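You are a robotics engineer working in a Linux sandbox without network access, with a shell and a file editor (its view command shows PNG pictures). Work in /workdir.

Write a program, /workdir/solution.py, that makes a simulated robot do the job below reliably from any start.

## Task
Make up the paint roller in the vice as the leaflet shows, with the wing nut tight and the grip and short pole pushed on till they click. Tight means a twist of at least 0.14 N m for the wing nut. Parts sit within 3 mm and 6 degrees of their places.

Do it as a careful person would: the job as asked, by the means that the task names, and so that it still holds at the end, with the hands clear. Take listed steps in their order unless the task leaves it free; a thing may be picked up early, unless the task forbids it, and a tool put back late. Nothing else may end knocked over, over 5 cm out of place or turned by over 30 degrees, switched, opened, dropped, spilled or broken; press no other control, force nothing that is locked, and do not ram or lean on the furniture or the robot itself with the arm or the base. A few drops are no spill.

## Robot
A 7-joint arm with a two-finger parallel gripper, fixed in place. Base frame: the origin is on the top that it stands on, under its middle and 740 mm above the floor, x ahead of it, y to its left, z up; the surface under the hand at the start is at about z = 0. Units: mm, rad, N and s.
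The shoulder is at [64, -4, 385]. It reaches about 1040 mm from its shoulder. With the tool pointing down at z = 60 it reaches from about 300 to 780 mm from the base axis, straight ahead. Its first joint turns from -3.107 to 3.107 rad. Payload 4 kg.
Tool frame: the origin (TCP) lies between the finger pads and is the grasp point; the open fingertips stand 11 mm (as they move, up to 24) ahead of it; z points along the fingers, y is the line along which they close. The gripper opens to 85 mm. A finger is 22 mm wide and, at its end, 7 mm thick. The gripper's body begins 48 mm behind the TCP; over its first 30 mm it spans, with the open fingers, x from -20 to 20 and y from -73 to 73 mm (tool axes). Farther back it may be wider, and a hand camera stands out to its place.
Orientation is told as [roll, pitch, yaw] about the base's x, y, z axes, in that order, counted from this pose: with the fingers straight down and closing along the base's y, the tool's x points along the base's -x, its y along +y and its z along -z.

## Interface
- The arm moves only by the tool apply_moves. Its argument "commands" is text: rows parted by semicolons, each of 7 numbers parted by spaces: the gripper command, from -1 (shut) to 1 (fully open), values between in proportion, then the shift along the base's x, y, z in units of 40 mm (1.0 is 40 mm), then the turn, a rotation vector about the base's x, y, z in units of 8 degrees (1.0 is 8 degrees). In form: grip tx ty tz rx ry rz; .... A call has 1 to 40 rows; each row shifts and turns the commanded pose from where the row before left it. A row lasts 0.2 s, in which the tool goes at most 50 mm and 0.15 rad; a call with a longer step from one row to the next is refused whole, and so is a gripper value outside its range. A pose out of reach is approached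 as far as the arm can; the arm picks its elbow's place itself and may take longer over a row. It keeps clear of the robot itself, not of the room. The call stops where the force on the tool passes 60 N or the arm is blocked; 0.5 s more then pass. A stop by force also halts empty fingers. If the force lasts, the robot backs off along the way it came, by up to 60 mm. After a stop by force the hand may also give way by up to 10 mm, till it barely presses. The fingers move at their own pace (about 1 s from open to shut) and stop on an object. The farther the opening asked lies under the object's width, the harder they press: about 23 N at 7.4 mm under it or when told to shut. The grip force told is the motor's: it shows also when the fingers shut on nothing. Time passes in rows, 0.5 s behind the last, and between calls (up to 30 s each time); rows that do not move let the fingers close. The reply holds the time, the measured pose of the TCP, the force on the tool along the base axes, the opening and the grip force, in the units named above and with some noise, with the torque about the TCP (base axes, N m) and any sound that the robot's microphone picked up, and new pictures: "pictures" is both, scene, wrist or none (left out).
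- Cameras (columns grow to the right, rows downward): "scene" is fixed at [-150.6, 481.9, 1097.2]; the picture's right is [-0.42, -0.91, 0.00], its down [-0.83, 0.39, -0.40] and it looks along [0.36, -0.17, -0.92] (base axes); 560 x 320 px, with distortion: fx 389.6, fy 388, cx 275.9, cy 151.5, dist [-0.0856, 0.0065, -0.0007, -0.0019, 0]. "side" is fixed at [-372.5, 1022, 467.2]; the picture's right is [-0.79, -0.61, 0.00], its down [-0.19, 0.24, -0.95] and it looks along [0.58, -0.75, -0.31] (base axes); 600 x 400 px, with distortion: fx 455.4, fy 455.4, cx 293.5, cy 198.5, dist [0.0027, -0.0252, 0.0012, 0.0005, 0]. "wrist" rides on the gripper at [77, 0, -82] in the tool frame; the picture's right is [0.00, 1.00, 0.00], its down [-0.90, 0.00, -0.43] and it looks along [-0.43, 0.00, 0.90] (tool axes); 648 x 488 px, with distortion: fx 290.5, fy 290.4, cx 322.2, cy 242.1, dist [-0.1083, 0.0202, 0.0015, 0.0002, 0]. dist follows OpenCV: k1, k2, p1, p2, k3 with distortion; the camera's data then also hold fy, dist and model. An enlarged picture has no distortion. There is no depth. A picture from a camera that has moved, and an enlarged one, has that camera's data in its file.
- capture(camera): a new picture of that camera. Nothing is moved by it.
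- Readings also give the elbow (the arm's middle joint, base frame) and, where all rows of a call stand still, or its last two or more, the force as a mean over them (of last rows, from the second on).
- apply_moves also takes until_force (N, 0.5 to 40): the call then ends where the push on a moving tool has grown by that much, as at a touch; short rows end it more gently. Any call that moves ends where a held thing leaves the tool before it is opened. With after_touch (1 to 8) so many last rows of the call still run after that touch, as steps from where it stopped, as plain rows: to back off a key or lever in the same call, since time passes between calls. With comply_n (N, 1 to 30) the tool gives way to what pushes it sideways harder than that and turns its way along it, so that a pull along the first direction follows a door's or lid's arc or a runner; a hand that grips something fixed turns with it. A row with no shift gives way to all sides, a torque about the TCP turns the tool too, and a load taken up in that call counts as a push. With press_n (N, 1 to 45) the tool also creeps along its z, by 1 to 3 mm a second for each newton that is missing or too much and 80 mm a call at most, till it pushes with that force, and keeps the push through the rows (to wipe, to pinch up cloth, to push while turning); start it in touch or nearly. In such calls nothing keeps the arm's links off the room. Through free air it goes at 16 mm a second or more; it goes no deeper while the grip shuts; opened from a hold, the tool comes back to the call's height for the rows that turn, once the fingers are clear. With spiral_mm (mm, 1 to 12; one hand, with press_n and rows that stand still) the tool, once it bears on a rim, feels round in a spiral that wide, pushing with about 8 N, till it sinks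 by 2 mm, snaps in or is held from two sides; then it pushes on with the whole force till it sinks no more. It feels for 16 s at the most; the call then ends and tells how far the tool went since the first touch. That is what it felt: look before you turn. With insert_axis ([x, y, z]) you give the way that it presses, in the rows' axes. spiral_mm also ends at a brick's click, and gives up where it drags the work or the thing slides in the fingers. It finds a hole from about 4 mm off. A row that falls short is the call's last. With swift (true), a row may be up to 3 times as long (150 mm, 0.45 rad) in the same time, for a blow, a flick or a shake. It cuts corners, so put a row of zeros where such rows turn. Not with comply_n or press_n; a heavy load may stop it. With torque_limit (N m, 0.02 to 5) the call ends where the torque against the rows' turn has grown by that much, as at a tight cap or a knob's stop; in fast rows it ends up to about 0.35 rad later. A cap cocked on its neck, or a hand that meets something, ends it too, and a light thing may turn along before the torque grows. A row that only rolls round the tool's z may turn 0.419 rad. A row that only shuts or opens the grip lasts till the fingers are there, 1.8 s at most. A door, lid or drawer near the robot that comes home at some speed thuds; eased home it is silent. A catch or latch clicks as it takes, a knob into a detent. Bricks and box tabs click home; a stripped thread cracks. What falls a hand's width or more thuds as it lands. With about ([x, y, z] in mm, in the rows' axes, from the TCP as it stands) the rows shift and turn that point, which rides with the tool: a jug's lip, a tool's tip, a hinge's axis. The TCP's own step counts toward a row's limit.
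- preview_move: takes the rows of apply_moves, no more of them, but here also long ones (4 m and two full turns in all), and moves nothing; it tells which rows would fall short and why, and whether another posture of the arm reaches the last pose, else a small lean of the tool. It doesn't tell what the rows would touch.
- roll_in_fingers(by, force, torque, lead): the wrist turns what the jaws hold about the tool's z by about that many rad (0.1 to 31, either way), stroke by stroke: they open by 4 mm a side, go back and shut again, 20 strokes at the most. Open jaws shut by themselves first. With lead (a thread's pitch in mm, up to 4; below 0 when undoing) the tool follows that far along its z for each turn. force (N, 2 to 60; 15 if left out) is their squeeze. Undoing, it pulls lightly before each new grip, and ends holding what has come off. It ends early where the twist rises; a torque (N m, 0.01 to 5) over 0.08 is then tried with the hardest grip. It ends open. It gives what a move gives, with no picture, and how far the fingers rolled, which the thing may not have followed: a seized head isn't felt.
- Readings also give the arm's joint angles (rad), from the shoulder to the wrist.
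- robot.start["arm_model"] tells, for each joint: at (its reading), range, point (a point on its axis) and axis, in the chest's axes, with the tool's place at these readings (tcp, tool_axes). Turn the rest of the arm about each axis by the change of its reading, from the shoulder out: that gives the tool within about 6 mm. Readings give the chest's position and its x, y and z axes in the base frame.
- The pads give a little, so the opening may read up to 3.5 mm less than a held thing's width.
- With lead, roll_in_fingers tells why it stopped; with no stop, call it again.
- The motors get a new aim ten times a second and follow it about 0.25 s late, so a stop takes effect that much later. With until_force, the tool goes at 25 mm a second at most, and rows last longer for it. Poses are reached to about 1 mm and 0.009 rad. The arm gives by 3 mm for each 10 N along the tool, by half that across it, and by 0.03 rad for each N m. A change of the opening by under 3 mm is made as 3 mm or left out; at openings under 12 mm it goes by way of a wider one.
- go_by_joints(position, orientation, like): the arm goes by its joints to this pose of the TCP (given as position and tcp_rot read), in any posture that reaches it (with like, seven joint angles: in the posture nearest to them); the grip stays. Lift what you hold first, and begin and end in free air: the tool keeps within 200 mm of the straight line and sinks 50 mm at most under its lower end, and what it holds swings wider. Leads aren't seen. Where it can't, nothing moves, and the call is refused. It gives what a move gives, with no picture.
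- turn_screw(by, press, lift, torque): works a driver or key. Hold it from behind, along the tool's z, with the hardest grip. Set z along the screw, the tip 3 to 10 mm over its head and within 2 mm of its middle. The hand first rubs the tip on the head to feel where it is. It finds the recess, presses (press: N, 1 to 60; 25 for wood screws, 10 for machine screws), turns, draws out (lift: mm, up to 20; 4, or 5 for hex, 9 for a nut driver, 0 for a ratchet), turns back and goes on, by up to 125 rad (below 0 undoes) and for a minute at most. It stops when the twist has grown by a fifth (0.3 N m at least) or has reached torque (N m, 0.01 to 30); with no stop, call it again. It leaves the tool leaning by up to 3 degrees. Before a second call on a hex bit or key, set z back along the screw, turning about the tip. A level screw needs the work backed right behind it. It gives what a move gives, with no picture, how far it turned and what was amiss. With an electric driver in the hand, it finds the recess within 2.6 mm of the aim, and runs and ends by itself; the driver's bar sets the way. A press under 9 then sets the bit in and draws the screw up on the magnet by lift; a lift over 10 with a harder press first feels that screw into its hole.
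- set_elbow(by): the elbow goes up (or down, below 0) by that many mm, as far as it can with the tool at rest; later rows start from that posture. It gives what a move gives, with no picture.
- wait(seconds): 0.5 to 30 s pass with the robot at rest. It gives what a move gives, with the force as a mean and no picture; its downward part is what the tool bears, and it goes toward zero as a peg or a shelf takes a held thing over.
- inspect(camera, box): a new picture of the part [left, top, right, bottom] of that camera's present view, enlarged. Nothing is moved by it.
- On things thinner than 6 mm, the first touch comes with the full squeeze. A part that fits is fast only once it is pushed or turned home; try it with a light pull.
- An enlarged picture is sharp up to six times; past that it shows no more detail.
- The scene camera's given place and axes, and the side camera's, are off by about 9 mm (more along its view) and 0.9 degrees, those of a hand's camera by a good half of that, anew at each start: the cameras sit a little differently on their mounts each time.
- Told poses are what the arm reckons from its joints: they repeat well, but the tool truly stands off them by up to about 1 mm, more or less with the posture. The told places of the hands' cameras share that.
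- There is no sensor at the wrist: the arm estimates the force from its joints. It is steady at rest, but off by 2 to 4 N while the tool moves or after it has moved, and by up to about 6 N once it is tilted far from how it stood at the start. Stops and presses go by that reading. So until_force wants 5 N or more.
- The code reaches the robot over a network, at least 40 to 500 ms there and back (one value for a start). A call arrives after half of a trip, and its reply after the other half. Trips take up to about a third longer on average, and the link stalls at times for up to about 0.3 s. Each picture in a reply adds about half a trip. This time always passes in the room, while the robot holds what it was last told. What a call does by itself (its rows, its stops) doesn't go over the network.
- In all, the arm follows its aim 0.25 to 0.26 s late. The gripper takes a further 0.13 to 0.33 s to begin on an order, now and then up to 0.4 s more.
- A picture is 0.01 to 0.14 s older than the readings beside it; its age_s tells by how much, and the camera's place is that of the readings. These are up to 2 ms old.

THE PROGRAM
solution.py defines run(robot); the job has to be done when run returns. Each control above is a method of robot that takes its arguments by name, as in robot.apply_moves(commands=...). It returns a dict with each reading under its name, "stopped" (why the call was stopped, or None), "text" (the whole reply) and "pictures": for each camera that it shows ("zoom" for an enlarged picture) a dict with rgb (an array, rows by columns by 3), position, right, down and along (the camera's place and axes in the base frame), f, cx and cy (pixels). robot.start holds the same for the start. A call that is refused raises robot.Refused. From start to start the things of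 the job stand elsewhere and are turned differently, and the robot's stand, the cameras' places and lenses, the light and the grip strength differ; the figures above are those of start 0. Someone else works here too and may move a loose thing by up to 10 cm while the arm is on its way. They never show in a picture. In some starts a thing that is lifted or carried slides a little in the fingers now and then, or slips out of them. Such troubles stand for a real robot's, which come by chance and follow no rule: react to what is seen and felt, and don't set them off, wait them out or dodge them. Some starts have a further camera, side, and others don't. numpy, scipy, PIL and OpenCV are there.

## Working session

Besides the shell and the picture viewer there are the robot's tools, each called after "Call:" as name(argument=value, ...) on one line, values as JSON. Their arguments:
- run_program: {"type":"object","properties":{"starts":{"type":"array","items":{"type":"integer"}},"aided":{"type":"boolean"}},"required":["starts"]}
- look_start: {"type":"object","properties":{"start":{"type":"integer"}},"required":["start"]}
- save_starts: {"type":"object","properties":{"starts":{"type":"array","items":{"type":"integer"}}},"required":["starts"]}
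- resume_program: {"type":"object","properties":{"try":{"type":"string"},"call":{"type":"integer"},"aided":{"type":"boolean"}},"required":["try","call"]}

Start 0 reads:
t: 0.0
position: [357.9, 284.8, 482.6]
tcp_rot: [0.0, 0.0, 0.002]
contact_force: [0.0, 0.0, 0.0]
wrist_torque: [0.0, 0.0, 0.0]
grip_width: 85.0
grasp_force: 0.1
joint angles: [0.803, 0.234, 0.058, 1.344, -0.012, 1.566, 2.396]
elbow: [131.7, 66.0, 793.9]
chest position: [0.2, 0.1, 385.0]
chest axes: [[1.0, 0.0004, 0.0], [-0.0004, 1.0, 0.0], [0.0, 0.0, 1.0]]
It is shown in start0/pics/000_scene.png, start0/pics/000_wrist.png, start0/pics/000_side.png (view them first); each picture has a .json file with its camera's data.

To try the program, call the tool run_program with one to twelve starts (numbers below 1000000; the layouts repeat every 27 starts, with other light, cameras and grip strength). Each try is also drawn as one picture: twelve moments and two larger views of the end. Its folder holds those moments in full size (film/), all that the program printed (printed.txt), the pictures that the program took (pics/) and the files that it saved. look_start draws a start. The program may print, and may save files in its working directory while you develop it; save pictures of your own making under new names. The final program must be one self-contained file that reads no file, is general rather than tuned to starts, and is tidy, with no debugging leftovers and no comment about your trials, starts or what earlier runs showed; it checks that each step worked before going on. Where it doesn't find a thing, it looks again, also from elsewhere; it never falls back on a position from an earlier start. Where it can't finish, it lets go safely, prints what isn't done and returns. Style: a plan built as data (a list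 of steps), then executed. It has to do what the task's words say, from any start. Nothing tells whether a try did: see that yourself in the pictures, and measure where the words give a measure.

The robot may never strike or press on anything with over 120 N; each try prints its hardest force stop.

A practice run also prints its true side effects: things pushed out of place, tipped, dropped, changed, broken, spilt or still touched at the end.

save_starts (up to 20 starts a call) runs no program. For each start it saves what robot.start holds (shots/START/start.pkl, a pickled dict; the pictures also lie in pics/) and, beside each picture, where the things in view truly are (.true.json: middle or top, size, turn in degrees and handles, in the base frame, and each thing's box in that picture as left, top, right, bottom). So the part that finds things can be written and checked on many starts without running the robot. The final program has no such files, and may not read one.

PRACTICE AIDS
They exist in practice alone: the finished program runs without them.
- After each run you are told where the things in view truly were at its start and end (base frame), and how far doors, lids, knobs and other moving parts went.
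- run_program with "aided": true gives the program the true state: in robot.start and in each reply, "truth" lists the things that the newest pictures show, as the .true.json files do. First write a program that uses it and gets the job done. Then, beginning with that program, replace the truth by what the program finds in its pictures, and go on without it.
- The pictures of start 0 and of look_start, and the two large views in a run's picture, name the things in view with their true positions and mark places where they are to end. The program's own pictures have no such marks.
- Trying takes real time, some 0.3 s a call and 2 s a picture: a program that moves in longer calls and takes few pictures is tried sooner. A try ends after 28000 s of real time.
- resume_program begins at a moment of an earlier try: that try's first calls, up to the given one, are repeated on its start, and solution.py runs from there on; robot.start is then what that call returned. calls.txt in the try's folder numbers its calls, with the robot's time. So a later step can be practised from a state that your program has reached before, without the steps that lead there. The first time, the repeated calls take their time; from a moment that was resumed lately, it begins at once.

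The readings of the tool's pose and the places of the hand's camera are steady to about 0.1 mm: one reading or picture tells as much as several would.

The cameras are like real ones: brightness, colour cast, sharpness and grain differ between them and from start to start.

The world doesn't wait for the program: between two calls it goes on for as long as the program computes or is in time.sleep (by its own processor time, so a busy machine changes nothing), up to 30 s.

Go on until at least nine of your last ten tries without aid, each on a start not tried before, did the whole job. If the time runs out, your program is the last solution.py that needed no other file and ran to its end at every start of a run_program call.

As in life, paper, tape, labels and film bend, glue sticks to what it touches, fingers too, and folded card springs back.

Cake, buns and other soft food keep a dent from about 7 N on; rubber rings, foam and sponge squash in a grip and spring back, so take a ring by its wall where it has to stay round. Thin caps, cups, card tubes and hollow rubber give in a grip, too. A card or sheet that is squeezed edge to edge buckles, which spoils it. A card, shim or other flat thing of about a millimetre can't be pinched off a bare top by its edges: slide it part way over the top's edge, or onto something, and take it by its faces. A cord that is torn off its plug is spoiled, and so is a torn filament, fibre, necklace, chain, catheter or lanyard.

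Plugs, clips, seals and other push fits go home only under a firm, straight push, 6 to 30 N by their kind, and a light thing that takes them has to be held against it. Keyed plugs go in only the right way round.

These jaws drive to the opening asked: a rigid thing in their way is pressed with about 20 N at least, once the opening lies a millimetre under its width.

```bash
cd /workdir; ls -laR . | head -50; cat start0/pics/*.json; nproc; free -g; python3 -c "import cv2, scipy, numpy; print(cv2.__version__, scipy.__version__, numpy.__version__)"; pip list 2>/dev/null
```

```text
.:
total 16
drwxr-xr-x  4 agent agent 4096 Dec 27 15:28 .
drwxr-xr-x 22 root  root  4096 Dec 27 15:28 ..
drwxr-xr-x  2 agent agent 4096 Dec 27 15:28 pics
drwxr-xr-x  3 agent agent 4096 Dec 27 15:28 start0

./pics:
total 8
drwxr-xr-x 2 agent agent 4096 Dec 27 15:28 .
drwxr-xr-x 4 agent agent 4096 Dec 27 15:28 ..

./start0:
total 12
drwxr-xr-x 3 agent agent 4096 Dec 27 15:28 .
drwxr-xr-x 4 agent agent 4096 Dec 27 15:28 ..
drwxr-xr-x 2 agent agent 4096 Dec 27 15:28 pics

./start0/pics:
total 904
drwxr-xr-x 2 agent agent   4096 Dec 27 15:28 .
drwxr-xr-x 3 agent agent   4096 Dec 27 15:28 ..
-rw-r--r-- 1 agent agent    278 Jan  1  1970 000_scene.json
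-rw-r--r-- 1 agent agent 232920 Jan  1  1970 000_scene.png
-rw-r--r-- 1 agent agent    276 Jan  1  1970 000_side.json
-rw-r--r-- 1 agent agent 296044 Jan  1  1970 000_side.png
-rw-r--r-- 1 agent agent    271 Jan  1  1970 000_wrist.json
-rw-r--r-- 1 agent agent 372631 Jan  1  1970 000_wrist.png
{"position": [-150.6, 481.9, 1097.2], "right": [-0.4247, -0.9053, 0.0], "down": [-0.8297, 0.3893, -0.4001], "along": [0.3622, -0.1699, -0.9165], "f": 389.6, "cx": 275.9, "cy": 151.5, "fy": 388.0, "dist": [-0.0856, 0.0065, -0.0007, -0.0019, 0], "model": "radial", "age_s": 0.025}{"position": [-372.5, 1022.0, 467.2], "right": [-0.7899, -0.6132, 0.0], "down": [-0.1875, 0.2416, -0.9521], "along": [0.5838, -0.7521, -0.3058], "f": 455.4, "cx": 293.5, "cy": 198.5, "fy": 455.4, "dist": [0.0027, -0.0252, 0.0012, 0.0005, 0], "model": "radial", "age_s": 0.041}{"position": [281.1, 285.3, 563.8], "right": [-0.0003, 1.0, -0.001], "down": [0.9026, 0.0008, 0.4304], "along": [0.4304, -0.0008, -0.9026], "f": 290.5, "cx": 322.2, "cy": 242.1, "fy": 290.4, "dist": [-0.1083, 0.0202, 0.0015, 0.0002, 0], "model": "radial", "age_s": 0.013}2
               total        used        free      shared  buff/cache   available
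Mem:               3           0           3           0           0           3
Swap:              0           0           0
4.12.0 1.16.1 2.3.5
```

View /workdir/start0/pics/000_scene.png

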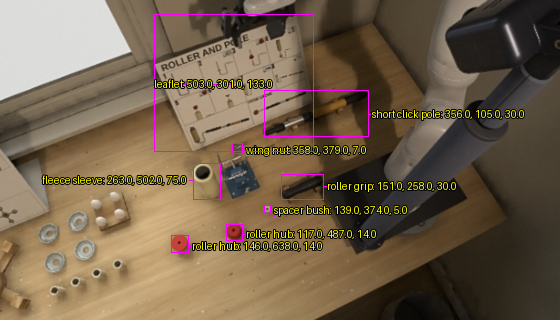

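View /workdir/start0/pics/000_wrist.png

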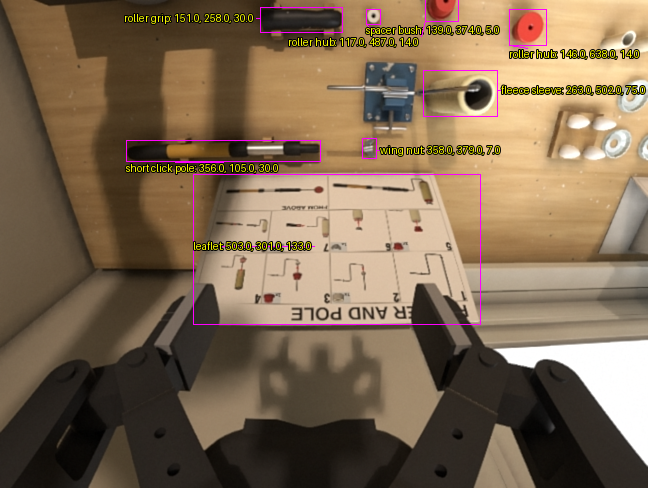

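View /workdir/start0/pics/000_side.png

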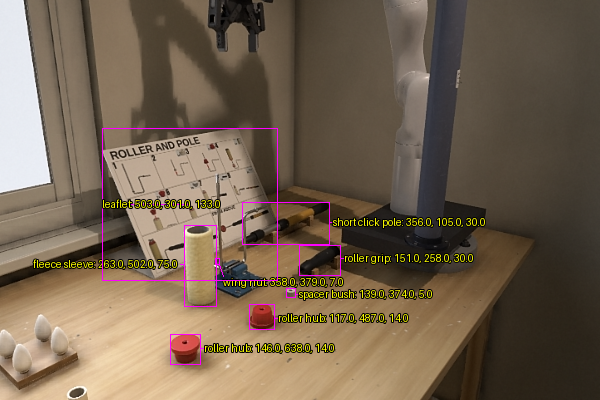

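Call:
save_starts(starts=[0,1,2,3,4,5,6,7,8,9,10,11,12,13])

```text
shots/0: start.pkl, pics/000_scene.true.json, pics/000_wrist.true.json, pics/000_side.true.json
shots/1: start.pkl, 
shots/2: start.pkl, pics/000_scene.true.json, pics/000_wrist.true.json, pics/000_side.true.json
shots/3: start.pkl, pics/000_scene.true.json, pics/000_wrist.true.json, pics/000_side.true.json
shots/4: start.pkl, pics/000_scene.true.json, pics/000_wrist.true.json, pics/000_side.true.json
shots/5: start.pkl, pics/000_scene.true.json, pics/000_wrist.true.json, pics/000_side.true.json
shots/6: start.pkl, pics/000_scene.true.json, pics/000_wrist.true.json, pics/000_side.true.json
shots/7: start.pkl, pics/000_scene.true.json, pics/000_wrist.true.json, pics/000_side.true.json
shots/8: start.pkl, pics/000_scene.true.json, pics/000_wrist.true.json, pics/000_side.true.json
shots/9: start.pkl, pics/000_scene.true.json, pics/000_wrist.true.json, pics/000_side.true.json
shots/10: start.pkl, pics/000_scene.true.json, pics/000_wrist.true.json, pics/000_side.true.json
shots/11: start.pkl, 
shots/12: start.pkl, 
shots/13: start.pkl, pics/000_scene.true.json, pics/000_wrist.true.json, pics/000_side.true.json
```

```bash
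cd /workdir; cat > solution.py <<'EOF'
import numpy as np
def run(robot):
    s = robot.start
    print({k:v for k,v in s.items() if k not in ('pictures',)})
    print([m for m in dir(robot) if not m.startswith('_')])
    r = robot.inspect(camera='wrist', box=[190,165,490,330]); print(r['text'])
    r = robot.inspect(camera='wrist', box=[320,165,490,290])
    r = robot.inspect(camera='wrist', box=[190,165,360,290])
    r = robot.inspect(camera='wrist', box=[320,50,500,170])
    r = robot.inspect(camera='side', box=[100,120,280,285])
    r = robot.inspect(camera='side', box=[160,160,350,370])
    r = robot.inspect(camera='scene', box=[150,20,320,160])
    print({k:v for k,v in r.items() if k not in ('pictures',)})
    print({k:v for k,v in r['pictures']['zoom'].items() if k!='rgb'}, r['pictures']['zoom']['rgb'].shape)
EOF
```

```text
(no output)
```

Call:
run_program(starts=[0], aided=true)

```text
start 0: the program ran to its end; ended at 4 s after 7 calls; force stops 0; side effects: none; picture: runs/002_start0/film.png
truly, at the start (base frame, mm): spacer bush middle [139.0, 374.0, 5.0], turned 126.0 degrees; roller hub middle [117.0, 487.0, 14.0], turned 20.0 degrees; fleece sleeve middle [263.0, 502.0, 75.0], turned 23.0 degrees; roller hub middle [146.0, 638.0, 14.0], turned 127.0 degrees; wing nut middle [358.0, 379.0, 7.0], turned -168.0 degrees; roller grip middle [151.0, 258.0, 30.0], turned -177.0 degrees; short click pole middle [356.0, 105.0, 30.0], turned -180.0 degrees; leaflet middle [503.0, 301.0, 133.0], turned -89.0 degrees
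truly, at the end (base frame, mm): spacer bush middle [139.0, 374.0, 5.0], turned 126.0 degrees; roller hub middle [117.0, 487.0, 14.0], turned 20.0 degrees; fleece sleeve middle [263.0, 502.0, 75.0], turned 23.0 degrees; roller hub middle [146.0, 638.0, 14.0], turned 127.0 degrees; wing nut middle [358.0, 379.0, 7.0], turned -168.0 degrees; roller grip middle [151.0, 258.0, 30.0], turned -177.0 degrees; short click pole middle [356.0, 105.0, 30.0], turned -180.0 degrees; leaflet middle [503.0, 301.0, 133.0], turned -89.0 degrees
top_z': [14.0, 46.0]}, {'name': 'leaflet', 'centre': [503.0, 301.0, 133.0], 'size': [420.0, 193.0, 265.0], 'yaw': -89.0, 'tilt': 0, 'foot_top_z': [0.0, 265.0]}], 'arm_model': {'at': [0.8025, 0.23318, 0.05742, 1.34443, -0.01257, 1.56486, 2.39564], 'range': [[-3.05433, 3.05433], [-2.19911, 2.19911], [-3.05433, 3.05433], [0.03491, 2.53073], [-3.05433, 3.05433], [-2.04204, 2.04204], [-3.05433, 3.05433]], 'point': [[60.0, 0.0, -128.3], [63.9, -3.7, 0.0], [102.2, 26.8, 204.7], [131.7, 66.4, 409.3], [280.3, 212.6, 407.9], [358.0, 284.7, 407.2], [357.9, 284.7, 239.8]], 'axis': [[0.0, 0.0, 1.0], [-0.7191, 0.6949, 0.0], [-0.1605, -0.1661, -0.973], [-0.6791, 0.7339, -0.0133], [-0.7341, -0.6791, 0.0064], [-0.6791, 0.7341, -0.0007], [-0.0002, 0.0008, 1.0]], 'slides': [False, False, False, False, False, False, False], 'tcp': [357.9, 284.6, 97.7], 'tool_axes': [[-1.0, -0.0006, -0.0002], [-0.0006, 1.0, -0.0008], [0.0002, -0.0008, -1.0]]}}
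['Refused', 'start']
2.08 times; it has an f, cx and cy of its own
{'stopped': None, 'text': '2.23 times; it has an f, cx and cy of its own', '2.23 times; it has an f, cx and cy of its own': '', 'truth': [{'name': 'spacer bush', 'centre': [139.0, 374.0, 5.0], 'size': [20.0, 20.0, 10.0], 'yaw': 126.0, 'tilt': 0, 'foot_top_z': [0.0, 10.0]}, {'name': 'roller hub', 'centre': [117.0, 487.0, 14.0], 'size': [46.0, 46.0, 28.0], 'yaw': 20.0, 'tilt': 0, 'foot_top_z': [0.0, 28.0]}, {'name': 'fleece sleeve', 'centre': [263.0, 502.0, 75.0], 'size': [54.0, 54.0, 150.0], 'yaw': 23.0, 'tilt': 0, 'foot_top_z': [0.0, 150.0]}, {'name': 'roller hub', 'centre': [146.0, 638.0, 14.0], 'size': [46.0, 46.0, 28.0], 'yaw': 127.0, 'tilt': 180, 'foot_top_z': [0.0, 28.0]}, {'name': 'wing nut', 'centre': [358.0, 379.0, 7.0], 'size': [36.0, 14.0, 22.0], 'yaw': -168.0, 'tilt': 90, 'foot_top_z': [0.0, 14.0]}, {'name': 'roller grip', 'centre': [151.0, 258.0, 30.0], 'size': [32.0, 32.0, 125.0], 'yaw': -177.0, 'tilt': 90, 'foot_top_z': [13.0, 47.0]}, {'name': 'short click pole', 'centre': [356.0, 105.0, 30.0], 'size': [30.0, 30.0, 360.0], 'yaw': -180.0, 'tilt': 90, 'foot_top_z': [14.0, 46.0]}, {'name': 'leaflet', 'centre': [503.0, 301.0, 133.0], 'size': [420.0, 193.0, 265.0], 'yaw': -89.0, 'tilt': 0, 'foot_top_z': [0.0, 265.0]}]}
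{'position': array([-150.6,  481.9, 1097.2]), 'right': array([-0.4247, -0.9053,  0.    ]), 'down': array([-0.8297,  0.3893, -0.4001]), 'along': array([ 0.3622, -0.1699, -0.9165]), 'f': 867.0, 'cx': 372.6, 'cy': 298.9, 'age_s': 0.044} (318, 560, 3)
```

```bash
cd /workdir; ls -R runs/002_start0 shots/0 shots/1; cat runs/002_start0/printed.txt | head -c 4000; echo; cat runs/002_start0/calls.txt; cat shots/0/pics/000_wrist.true.json
```

```text
runs/002_start0:
calls.txt
film
film.png
pics
printed.txt
solution.py

runs/002_start0/film:
00_0s.png
01_0s.png
02_0s.png
03_0s.png
04_0s.png
05_0s.png
06_4s.png
07_4s.png
08_4s.png
09_4s.png
10_4s.png
11_4s.png

runs/002_start0/pics:
000_scene.json
000_scene.png
000_side.json
000_side.png
000_wrist.json
000_wrist.png
001_zoom.json
001_zoom.png
002_zoom.json
002_zoom.png
003_zoom.json
003_zoom.png
004_zoom.json
004_zoom.png
005_zoom.json
005_zoom.png
006_zoom.json
006_zoom.png
007_zoom.json
007_zoom.png

shots/0:
pics
start.pkl

shots/0/pics:
000_scene.json
000_scene.png
000_scene.true.json
000_side.json
000_side.png
000_side.true.json
000_wrist.json
000_wrist.png
000_wrist.true.json

shots/1:
pics
start.pkl

shots/1/pics:
000_scene.json
000_scene.png
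000_side.json
000_side.png
000_wrist.json
000_wrist.png
{'stopped': None, 'text': 't: 0.0\nposition: [357.9, 284.8, 482.6]\ntcp_rot: [0.0, 0.0, 0.002]\ncontact_force: [0.0, 0.0, 0.0]\nwrist_torque: [0.0, 0.0, 0.0]\ngrip_width: 85.0\ngrasp_force: 0.1\njoint angles: [0.803, 0.234, 0.058, 1.344, -0.012, 1.566, 2.396]\nelbow: [131.7, 66.0, 793.9]\nchest position: [0.2, 0.1, 385.0]\nchest axes: [[1.0, 0.0004, 0.0], [-0.0004, 1.0, 0.0], [0.0, 0.0, 1.0]]', 't': 0.0, 'position': [357.9, 284.8, 482.6], 'tcp_rot': [0.0, 0.0, 0.002], 'contact_force': [0.0, 0.0, 0.0], 'wrist_torque': [0.0, 0.0, 0.0], 'grip_width': 85.0, 'grasp_force': 0.1, 'joint angles': [0.803, 0.234, 0.058, 1.344, -0.012, 1.566, 2.396], 'elbow': [131.7, 66.0, 793.9], 'chest position': [0.2, 0.1, 385.0], 'chest axes': [[1.0, 0.0004, 0.0], [-0.0004, 1.0, 0.0], [0.0, 0.0, 1.0]], 'truth': [{'name': 'spacer bush', 'centre': [139.0, 374.0, 5.0], 'size': [20.0, 20.0, 10.0], 'yaw': 126.0, 'tilt': 0, 'foot_top_z': [0.0, 10.0]}, {'name': 'roller hub', 'centre': [117.0, 487.0, 14.0], 'size': [46.0, 46.0, 28.0], 'yaw': 20.0, 'tilt': 0, 'foot_top_z': [0.0, 28.0]}, {'name': 'fleece sleeve', 'centre': [263.0, 502.0, 75.0], 'size': [54.0, 54.0, 150.0], 'yaw': 23.0, 'tilt': 0, 'foot_top_z': [0.0, 150.0]}, {'name': 'roller hub', 'centre': [146.0, 638.0, 14.0], 'size': [46.0, 46.0, 28.0], 'yaw': 127.0, 'tilt': 180, 'foot_top_z': [0.0, 28.0]}, {'name': 'wing nut', 'centre': [358.0, 379.0, 7.0], 'size': [36.0, 14.0, 22.0], 'yaw': -168.0, 'tilt': 90, 'foot_top_z': [0.0, 14.0]}, {'name': 'roller grip', 'centre': [151.0, 258.0, 30.0], 'size': [32.0, 32.0, 125.0], 'yaw': -177.0, 'tilt': 90, 'foot_top_z': [13.0, 47.0]}, {'name': 'short click pole', 'centre': [356.0, 105.0, 30.0], 'size': [30.0, 30.0, 360.0], 'yaw': -180.0, 'tilt': 90, 'foot_top_z':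 [14.0, 46.0]}, {'name': 'leaflet', 'centre': [503.0, 301.0, 133.0], 'size': [420.0, 193.0, 265.0], 'yaw': -89.0, 'tilt': 0, 'foot_top_z': [0.0, 265.0]}], 'arm_model': {'at': [0.8025, 0.23318, 0.05742, 1.34443, -0.01257, 1.56486, 2.39564], 'range': [[-3.05433, 3.05433], [-2.19911, 2.19911], [-3.05433, 3.05433], [0.03491, 2.53073], [-3.05433, 3.05433], [-2.04204, 2.04204], [-3.05433, 3.05433]], 'point': [[60.0, 0.0, -128.3], [63.9, -3.7, 0.0], [102.2, 26.8, 204.7], [131.7, 66.4, 409.3], [280.3, 212.6, 407.9], [358.0, 284.7, 407.2], [357.9, 284.7, 239.8]], 'axis': [[0.0, 0.0, 1.0], [-0.7191, 0.6949, 0.0], [-0.1605, -0.1661, -0.973], [-0.6791, 0.7339, -0.0133], [-0.7341, -0.6791, 0.0064], [-0.6791, 0.7341, -0.0007], [-0.0002, 0.0008, 1.0]], 'slides': [False, False, False, False, False, False, False], 'tcp': [357.9, 284.6, 97.7], 'tool_axes': [[-1.0, -0.0006, -0.0002], [-0.0006, 1.0, -0.0008], [0.0002, -0.0008, -1.0]]}}
['Refused', 'start']
2.08 times; it has an f, cx and cy of its own
{'stopped': None, 'text': '2.23 times; it has an f, cx and cy of its own', '2.23 times; it has an f, cx and cy of its own': '', 'truth': [{'name': 'spacer bush', 'centre': [139.0, 374.0, 5.0], 'size': [20.0, 20.0, 10.0], 'yaw': 126.0, 'tilt': 0, 'foot_top_z': [0.0, 10.0]}, {'name': 'roller hub', 'centre': [117.0, 487.0, 14.0], 'size': [46.0, 46.0, 28.0], 'yaw': 20.0, 'tilt': 0, 'foot_top_z': [0.0, 28.0]}, {'name': 'fleece sleeve', 'centre': [263.0, 502.0, 75.0], 'size': [54.0, 54.0, 150.0], 'yaw': 23.0, 'tilt': 0, 'foot_top_z': [0.0, 150.0]}, {'name': 'roller hub', 'centre': [146.0, 638.0, 14.0], 'size': [46.0, 46.0, 28.0], 'yaw': 127.0, 'tilt': 180, 'foot_top_z': [0.0, 28.0]}, {'name': 'wing nut', 'centre': [358.0, 379.0, 7.0], 'size': [36.0, 14.0, 22.0], 'yaw': -168.0, 'tilt': 90, 'foot_top_z':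 [0.0, 14.0]}, {'name': 'roller grip', 'centre': [151.0, 258.0, 30.0], 'size': [32.0, 32.0, 125.0], 'yaw': -177.0, 'tilt': 90, 'foot_top_z': [13.0, 47.0]}, {'name': 'short click pole', 'centre': [356.0, 105.0, 30.0], 'size': [30.0, 30.0, 360.0], 'yaw': -180.0, 'tilt': 90, 'foot_top_z': [14.0, 46.0]}, {'name': 'leaflet', 'centre': [503.0, 301.0, 133.0], 'size': [420.0, 193.0, 265.0], 'yaw': -89.0, 'tilt': 0, 'foot_top_z': [0.0, 265.0]}]}

1 0.2 s inspect
2 0.8 s inspect
3 1.4 s inspect
4 1.9 s inspect
5 2.5 s inspect
6 3.1 s inspect
7 3.6 s inspect
{"time_s": 0.0, "things": [{"name": "spacer bush", "centre": [139.0, 374.0, 5.0], "size": [20.0, 20.0, 10.0], "yaw": 126.0, "tilt": 0, "foot_top_z": [0.0, 10.0], "box": [366, 9, 380, 24]}, {"name": "roller hub", "centre": [117.0, 487.0, 14.0], "size": [46.0, 46.0, 28.0], "yaw": 20.0, "tilt": 0, "foot_top_z": [0.0, 28.0], "box": [425, -13, 458, 21]}, {"name": "fleece sleeve", "centre": [263.0, 502.0, 75.0], "size": [54.0, 54.0, 150.0], "yaw": 23.0, "tilt": 0, "foot_top_z": [0.0, 150.0], "box": [423, 70, 497, 116]}, {"name": "roller hub", "centre": [146.0, 638.0, 14.0], "size": [46.0, 46.0, 28.0], "yaw": 127.0, "tilt": 180, "foot_top_z": [0.0, 28.0], "box": [509, 9, 546, 45]}, {"name": "wing nut", "centre": [358.0, 379.0, 7.0], "size": [36.0, 14.0, 22.0], "yaw": -168.0, "tilt": 90, "foot_top_z": [0.0, 14.0], "box": [362, 138, 376, 158]}, {"name": "roller grip", "centre": [151.0, 258.0, 30.0], "size": [32.0, 32.0, 125.0], "yaw": -177.0, "tilt": 90, "foot_top_z": [13.0, 47.0], "box": [260, 7, 342, 32]}, {"name": "short click pole", "centre": [356.0, 105.0, 30.0], "size": [30.0, 30.0, 360.0], "yaw": -180.0, "tilt": 90, "foot_top_z": [14.0, 46.0], "box": [126, 140, 320, 161]}, {"name": "leaflet", "centre": [503.0, 301.0, 133.0], "size":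 [420.0, 193.0, 265.0], "yaw": -89.0, "tilt": 0, "foot_top_z": [0.0, 265.0], "box": [193, 174, 480, 324]}]}
```

View /workdir/runs/002_start0/pics/001_zoom.png

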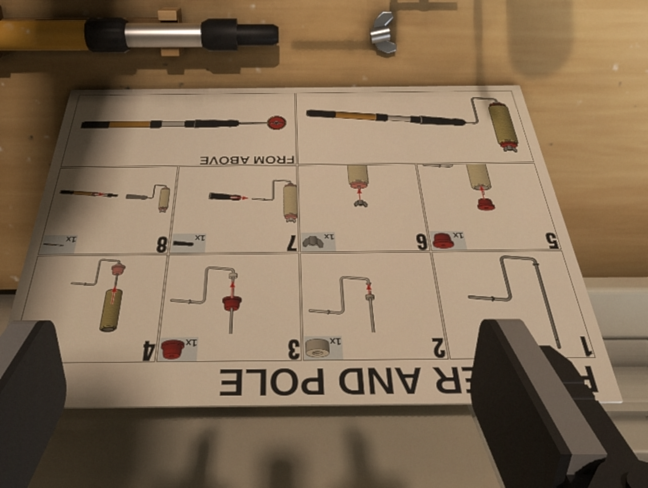

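View /workdir/runs/002_start0/pics/005_zoom.png

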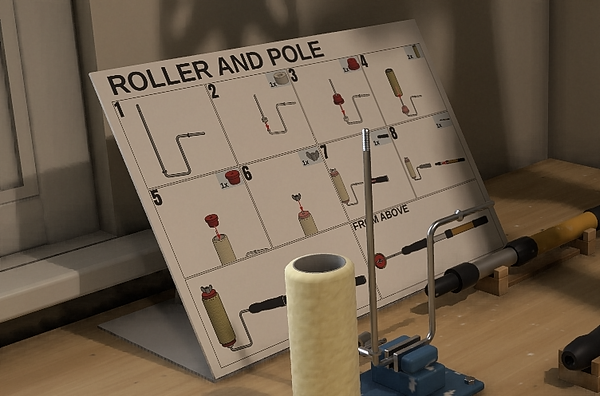

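View /workdir/runs/002_start0/pics/006_zoom.png

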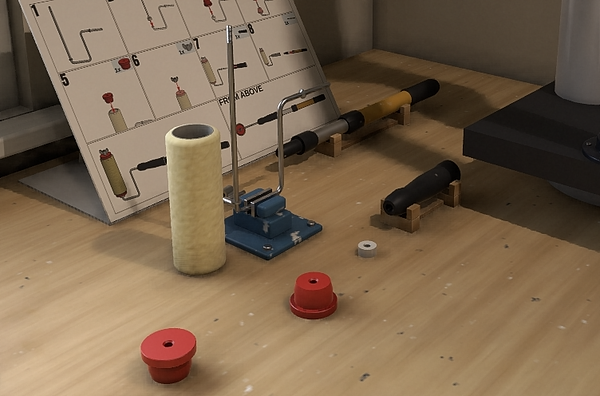

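View /workdir/runs/002_start0/pics/004_zoom.png

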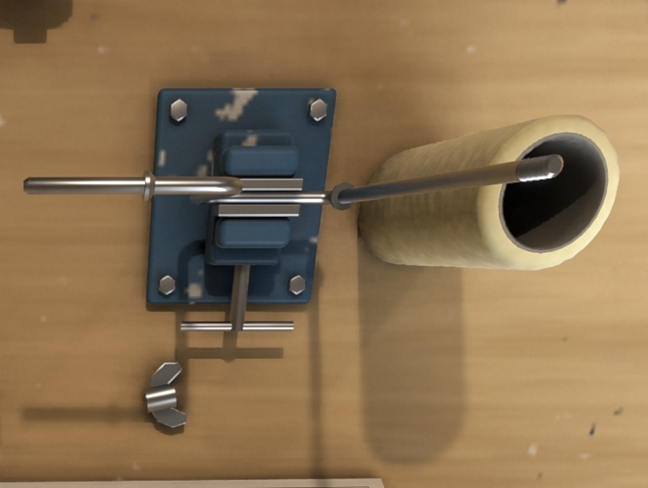

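```bash
cd /workdir; cat > show.py <<'EOF'
import pickle, json, glob, numpy as np, cv2, os
from PIL import Image
for s in range(14):
    d=pickle.load(open(f'shots/{s}/start.pkl','rb'))
    print('==',s,d['position'],d['tcp_rot'],d['joint angles'],list(d['pictures']), d['chest position'], d['pictures']['scene']['position'], d['pictures']['scene']['rgb'].shape, d['pictures']['wrist']['rgb'].shape, d['pictures']['wrist']['f'])
    seen={}
    for f in sorted(glob.glob(f'shots/{s}/pics/*.true.json')):
        for t in json.load(open(f))['things']:
            seen[(t['name'],tuple(t['centre']))]=t
    for t in seen.values(): print('   ',t['name'],t['centre'],t['size'],t['yaw'],t['tilt'])
for cam in ('scene','wrist'):
  for part,rng in enumerate((range(0,6),range(6,14))):
    ims=[cv2.resize(cv2.imread(f'shots/{s}/pics/000_{cam}.png'),(640,400 if cam=='scene' else 480)) for s in rng]
    n=2 if cam=='scene' else 3
    while len(ims)%n: ims.append(ims[0]*0)
    cv2.imwrite(f'pics/all_{cam}{part}.png',np.vstack([np.hstack(ims[i:i+n]) for i in range(0,len(ims),n)]))
EOF
python3 show.py
```

```text
== 0 [357.9, 284.8, 482.6] [0.0, 0.0, 0.002] [0.803, 0.234, 0.058, 1.344, -0.012, 1.566, 2.396] ['scene', 'wrist', 'side'] [0.2, 0.1, 385.0] [-150.6  481.9 1097.2] (320, 560, 3) (488, 648, 3) 290.5
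    spacer bush [139.0, 374.0, 5.0] [20.0, 20.0, 10.0] 126.0 0
    roller hub [117.0, 487.0, 14.0] [46.0, 46.0, 28.0] 20.0 0
    fleece sleeve [263.0, 502.0, 75.0] [54.0, 54.0, 150.0] 23.0 0
    roller hub [146.0, 638.0, 14.0] [46.0, 46.0, 28.0] 127.0 180
    wing nut [358.0, 379.0, 7.0] [36.0, 14.0, 22.0] -168.0 90
    roller grip [151.0, 258.0, 30.0] [32.0, 32.0, 125.0] -177.0 90
    short click pole [356.0, 105.0, 30.0] [30.0, 30.0, 360.0] -180.0 90
    leaflet [503.0, 301.0, 133.0] [420.0, 193.0, 265.0] -89.0 0
== 1 [393.0, 237.3, 430.9] [-0.002, 0.002, 0.002] [0.305, 0.267, -0.415, 1.491, 0.108, 1.408, 2.419] ['scene', 'wrist', 'side'] [-0.2, -0.1, 384.7] [ 273.3 -314.9 1145.1] (320, 560, 3) (488, 648, 3) 290.5
== 2 [265.7, 360.5, 410.6] [0.0, 0.0, 0.0] [1.007, 0.264, -0.056, 1.536, 0.016, 1.342, 2.079] ['scene', 'wrist', 'side'] [0.1, 0.0, 384.7] [-350.   459.6 1450.6] (320, 560, 3) (488, 648, 3) 290.5
    spacer bush [68.0, 421.0, 5.0] [20.0, 20.0, 10.0] 136.0 0
    roller hub [192.0, 515.0, 14.0] [46.0, 46.0, 28.0] 88.0 0
    fleece sleeve [413.0, 606.0, 75.0] [54.0, 54.0, 150.0] 39.0 0
    roller hub [214.0, 709.0, 14.0] [46.0, 46.0, 28.0] 71.0 180
    wing nut [273.0, 630.0, 7.0] [36.0, 14.0, 22.0] 129.0 90
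    roller grip [201.0, 308.0, 30.0] [32.0, 32.0, 125.0] -177.0 90
    short click pole [406.0, 155.0, 30.0] [30.0, 30.0, 360.0] 180.0 90
    leaflet [558.0, 337.0, 133.0] [420.0, 193.0, 265.0] -87.0 0
== 3 [487.3, 240.2, 405.8] [-0.002, 0.0, 0.001] [0.253, 0.48, -0.429, 1.278, 0.195, 1.428, 2.475] ['scene', 'wrist', 'side'] [0.1, 0.0, 384.9] [ -95.1  256.9 1113. ] (320, 560, 3) (488, 648, 3) 290.5
    spacer bush [172.0, 530.0, 5.0] [20.0, 20.0, 10.0] -102.0 0
    roller hub [170.0, 655.0, 14.0] [46.0, 46.0, 28.0] 159.0 0
    fleece sleeve [376.0, 538.0, 75.0] [54.0, 54.0, 150.0] 19.0 0
    roller hub [388.0, 711.0, 14.0] [46.0, 46.0, 28.0] 94.0 180
    wing nut [379.0, 381.0, 7.0] [36.0, 14.0, 22.0] -11.0 90
    roller grip [201.0, 308.0, 30.0] [32.0, 32.0, 125.0] -177.0 90
    short click pole [406.0, 155.0, 30.0] [30.0, 30.0, 360.0] -180.0 90
    leaflet [549.0, 339.0, 133.0] [420.0, 193.0, 265.0] -91.0 0
== 4 [445.8, -310.9, 390.3] [-0.002, -0.002, 0.0] [-0.461, 0.468, 0.36, 1.319, -0.162, 1.381, -2.327] ['scene', 'wrist', 'side'] [-0.1, -0.0, 384.9] [ 57.9 495.2 712.2] (320, 560, 3) (488, 648, 3) 290.5
    spacer bush [417.0, 269.0, 5.0] [20.0, 20.0, 10.0] -98.0 0
    roller hub [181.0, -19.0, 14.0] [46.0, 46.0, 28.0] -46.0 0
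    fleece sleeve [362.0, 166.0, 75.0] [54.0, 54.0, 150.0] -68.0 0
    roller hub [189.0, 148.0, 14.0] [46.0, 46.0, 28.0] 98.0 180
    wing nut [511.0, 63.0, 7.0] [36.0, 14.0, 22.0] -93.0 90
    roller grip [419.0, -136.0, 30.0] [32.0, 32.0, 125.0] -132.0 90
    short click pole [672.0, -98.0, 30.0] [30.0, 30.0, 360.0] -135.0 90
== 5 [416.2, 184.6, 390.6] [0.0, 0.0, 0.002] [-0.017, 0.309, -0.658, 1.613, 0.194, 1.288, 2.47] ['scene', 'wrist', 'side'] [-0.1, 0.1, 384.7] [ 157.2  409.1 1157.9] (320, 560, 3) (488, 648, 3) 290.5
    spacer bush [351.0, 547.0, 5.0] [20.0, 20.0, 10.0] 132.0 0
    roller hub [399.0, 479.0, 14.0] [46.0, 46.0, 28.0] -67.0 0
    fleece sleeve [226.0, 458.0, 75.0] [54.0, 54.0, 150.0] -96.0 0
    roller hub [298.0, 628.0, 14.0] [46.0, 46.0, 28.0] 73.0 180
    wing nut [298.0, 519.0, 7.0] [36.0, 14.0, 22.0] -88.0 90
    roller grip [201.0, 208.0, 30.0] [32.0, 32.0, 125.0] -177.0 90
    short click pole [406.0, 55.0, 30.0] [30.0, 30.0, 360.0] -180.0 90
    leaflet [562.0, 288.0, 133.0] [420.0, 193.0, 265.0] -90.0 0
== 6 [426.5, 227.4, 443.7] [0.0, 0.0, 0.0] [0.281, 0.312, -0.386, 1.388, 0.117, 1.464, 2.48] ['scene', 'wrist', 'side'] [0.1, -0.0, 384.8] [-339.7  394.7 1432.4] (320, 560, 3) (488, 648, 3) 290.5
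    spacer bush [34.0, 506.0, 5.0] [20.0, 20.0, 10.0] 17.0 0
    roller hub [132.0, 688.0, 14.0] [46.0, 46.0, 28.0] -65.0 0
    fleece sleeve [356.0, 687.0, 75.0] [54.0, 54.0, 150.0] -123.0 0
    roller hub [146.0, 606.0, 14.0] [46.0, 46.0, 28.0] 118.0 180
    wing nut [124.0, 536.0, 7.0] [36.0, 14.0, 22.0] 21.0 90
    roller grip [101.0, 308.0, 30.0] [32.0, 32.0, 125.0] -177.0 90
    short click pole [306.0, 155.0, 30.0] [30.0, 30.0, 360.0] -180.0 90
    leaflet [440.0, 327.0, 133.0] [420.0, 193.0, 265.0] -90.0 0
== 7 [512.6, 178.4, 442.9] [0.0, 0.0, -0.001] [-0.017, 0.51, -0.705, 1.18, 0.323, 1.56, 2.515] ['scene', 'wrist', 'side'] [-0.1, 0.0, 384.7] [ -90.2  257.5 1143.7] (320, 560, 3) (488, 648, 3) 290.5
    spacer bush [185.0, 374.0, 5.0] [20.0, 20.0, 10.0] 160.0 0
    roller hub [505.0, 634.0, 14.0] [46.0, 46.0, 28.0] 91.0 0
    fleece sleeve [406.0, 405.0, 75.0] [54.0, 54.0, 150.0] 97.0 0
    roller hub [404.0, 555.0, 14.0] [46.0, 46.0, 28.0] 116.0 180
    wing nut [304.0, 621.0, 7.0] [36.0, 14.0, 22.0] 126.0 90
    roller grip [201.0, 208.0, 30.0] [32.0, 32.0, 125.0] -177.0 90
    short click pole [406.0, 55.0, 30.0] [30.0, 30.0, 360.0] 180.0 90
    leaflet [564.0, 234.0, 133.0] [420.0, 193.0, 265.0] -91.0 0
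== 8 [160.0, 431.0, 385.5] [0.0, 0.0, 0.0] [1.271, 0.344, -0.096, 1.508, 0.033, 1.292, 1.77] ['scene', 'wrist', 'side'] [-0.1, -0.0, 384.9] [ 331.6  619.3 1514.3] (320, 560, 3) (488, 648, 3) 290.5
    spacer bush [464.0, 668.0, 5.0] [20.0, 20.0, 10.0] 72.0 0
    roller hub [235.0, 570.0, 14.0] [46.0, 46.0, 28.0] -63.0 0
    fleece sleeve [408.0, 401.0, 75.0] [54.0, 54.0, 150.0] -168.0 0
    roller hub [312.0, 646.0, 14.0] [46.0, 46.0, 28.0] 116.0 180
    wing nut [65.0, 478.0, 7.0] [36.0, 14.0, 22.0] -162.0 90
    roller grip [201.0, 308.0, 30.0] [32.0, 32.0, 125.0] -177.0 90
    short click pole [406.0, 155.0, 30.0] [30.0, 30.0, 360.0] -180.0 90
== 9 [451.3, -6.0, 421.0] [0.0, -0.001, 0.0] [2.161, -0.705, 1.438, 1.613, 0.698, 1.623, 2.424] ['scene', 'wrist', 'side'] [0.0, -0.0, 384.9] [ -56.4  227.4 1127.8] (320, 560, 3) (488, 648, 3) 290.5
    spacer bush [440.0, 277.0, 5.0] [20.0, 20.0, 10.0] 83.0 0
    roller hub [314.0, 296.0, 14.0] [46.0, 46.0, 28.0] -137.0 0
    fleece sleeve [406.0, 98.0, 75.0] [54.0, 54.0, 150.0] 160.0 0
    roller hub [249.0, 378.0, 14.0] [46.0, 46.0, 28.0] 122.0 180
    wing nut [278.0, 501.0, 7.0] [36.0, 14.0, 22.0] 83.0 90
    roller grip [201.0, 8.0, 30.0] [32.0, 32.0, 125.0] -177.0 90
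    short click pole [406.0, -145.0, 30.0] [30.0, 30.0, 360.0] -180.0 90
    leaflet [559.0, 21.0, 133.0] [420.0, 193.0, 265.0] -88.0 0
== 10 [447.2, 106.6, 424.2] [-0.002, 0.0, 0.0] [-0.497, 0.426, -1.141, 1.518, 0.391, 1.447, 2.484] ['scene', 'wrist', 'side'] [0.0, -0.1, 384.9] [ 156.2  453.9 1453.2] (320, 560, 3) (488, 648, 3) 290.5
    spacer bush [479.0, 160.0, 5.0] [20.0, 20.0, 10.0] 23.0 0
    roller hub [753.0, 78.0, 14.0] [46.0, 46.0, 28.0] 0.0 0
    fleece sleeve [395.0, 289.0, 75.0] [54.0, 54.0, 150.0] -70.0 0
    roller hub [636.0, 196.0, 14.0] [46.0, 46.0, 28.0] 26.0 180
    wing nut [440.0, 32.0, 7.0] [36.0, 14.0, 22.0] 171.0 90
    roller grip [359.0, 75.0, 30.0] [32.0, 32.0, 125.0] 138.0 90
    short click pole [397.0, -178.0, 30.0] [30.0, 30.0, 360.0] 135.0 90
== 11 [25.0, 440.5, 403.9] [-0.002, 0.0, 0.004] [1.628, 0.328, -0.026, 1.466, 0.009, 1.349, 1.491] ['scene', 'wrist', 'side'] [-0.0, -0.1, 384.8] [  22.3  515.4 1179.3] (320, 560, 3) (488, 648, 3) 290.5
== 12 [146.6, 436.0, 427.5] [0.0, 0.0, 0.0] [1.412, 0.321, 0.059, 1.398, -0.019, 1.421, 1.787] ['scene', 'wrist', 'side'] [-0.0, 0.0, 384.8] [ 341.5  346.7 1124.7] (320, 560, 3) (488, 648, 3) 290.5
== 13 [449.9, 94.4, 477.9] [0.0, 0.0, 0.002] [-0.552, 0.442, -1.255, 1.365, 0.419, 1.625, 2.494] ['scene', 'wrist', 'side'] [0.1, -0.1, 384.8] [-265.4  448.7 1417.5] (320, 560, 3) (488, 648, 3) 290.5
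    spacer bush [228.0, 439.0, 5.0] [20.0, 20.0, 10.0] -32.0 0
    roller hub [212.0, 367.0, 14.0] [46.0, 46.0, 28.0] -63.0 0
    fleece sleeve [432.0, 640.0, 75.0] [54.0, 54.0, 150.0] 63.0 0
    roller hub [271.0, 593.0, 14.0] [46.0, 46.0, 28.0] 130.0 180
    wing nut [339.0, 525.0, 7.0] [36.0, 14.0, 22.0] -80.0 90
    roller grip [201.0, 208.0, 30.0] [32.0, 32.0, 125.0] -177.0 90
    short click pole [406.0, 55.0, 30.0] [30.0, 30.0, 360.0] -180.0 90
```

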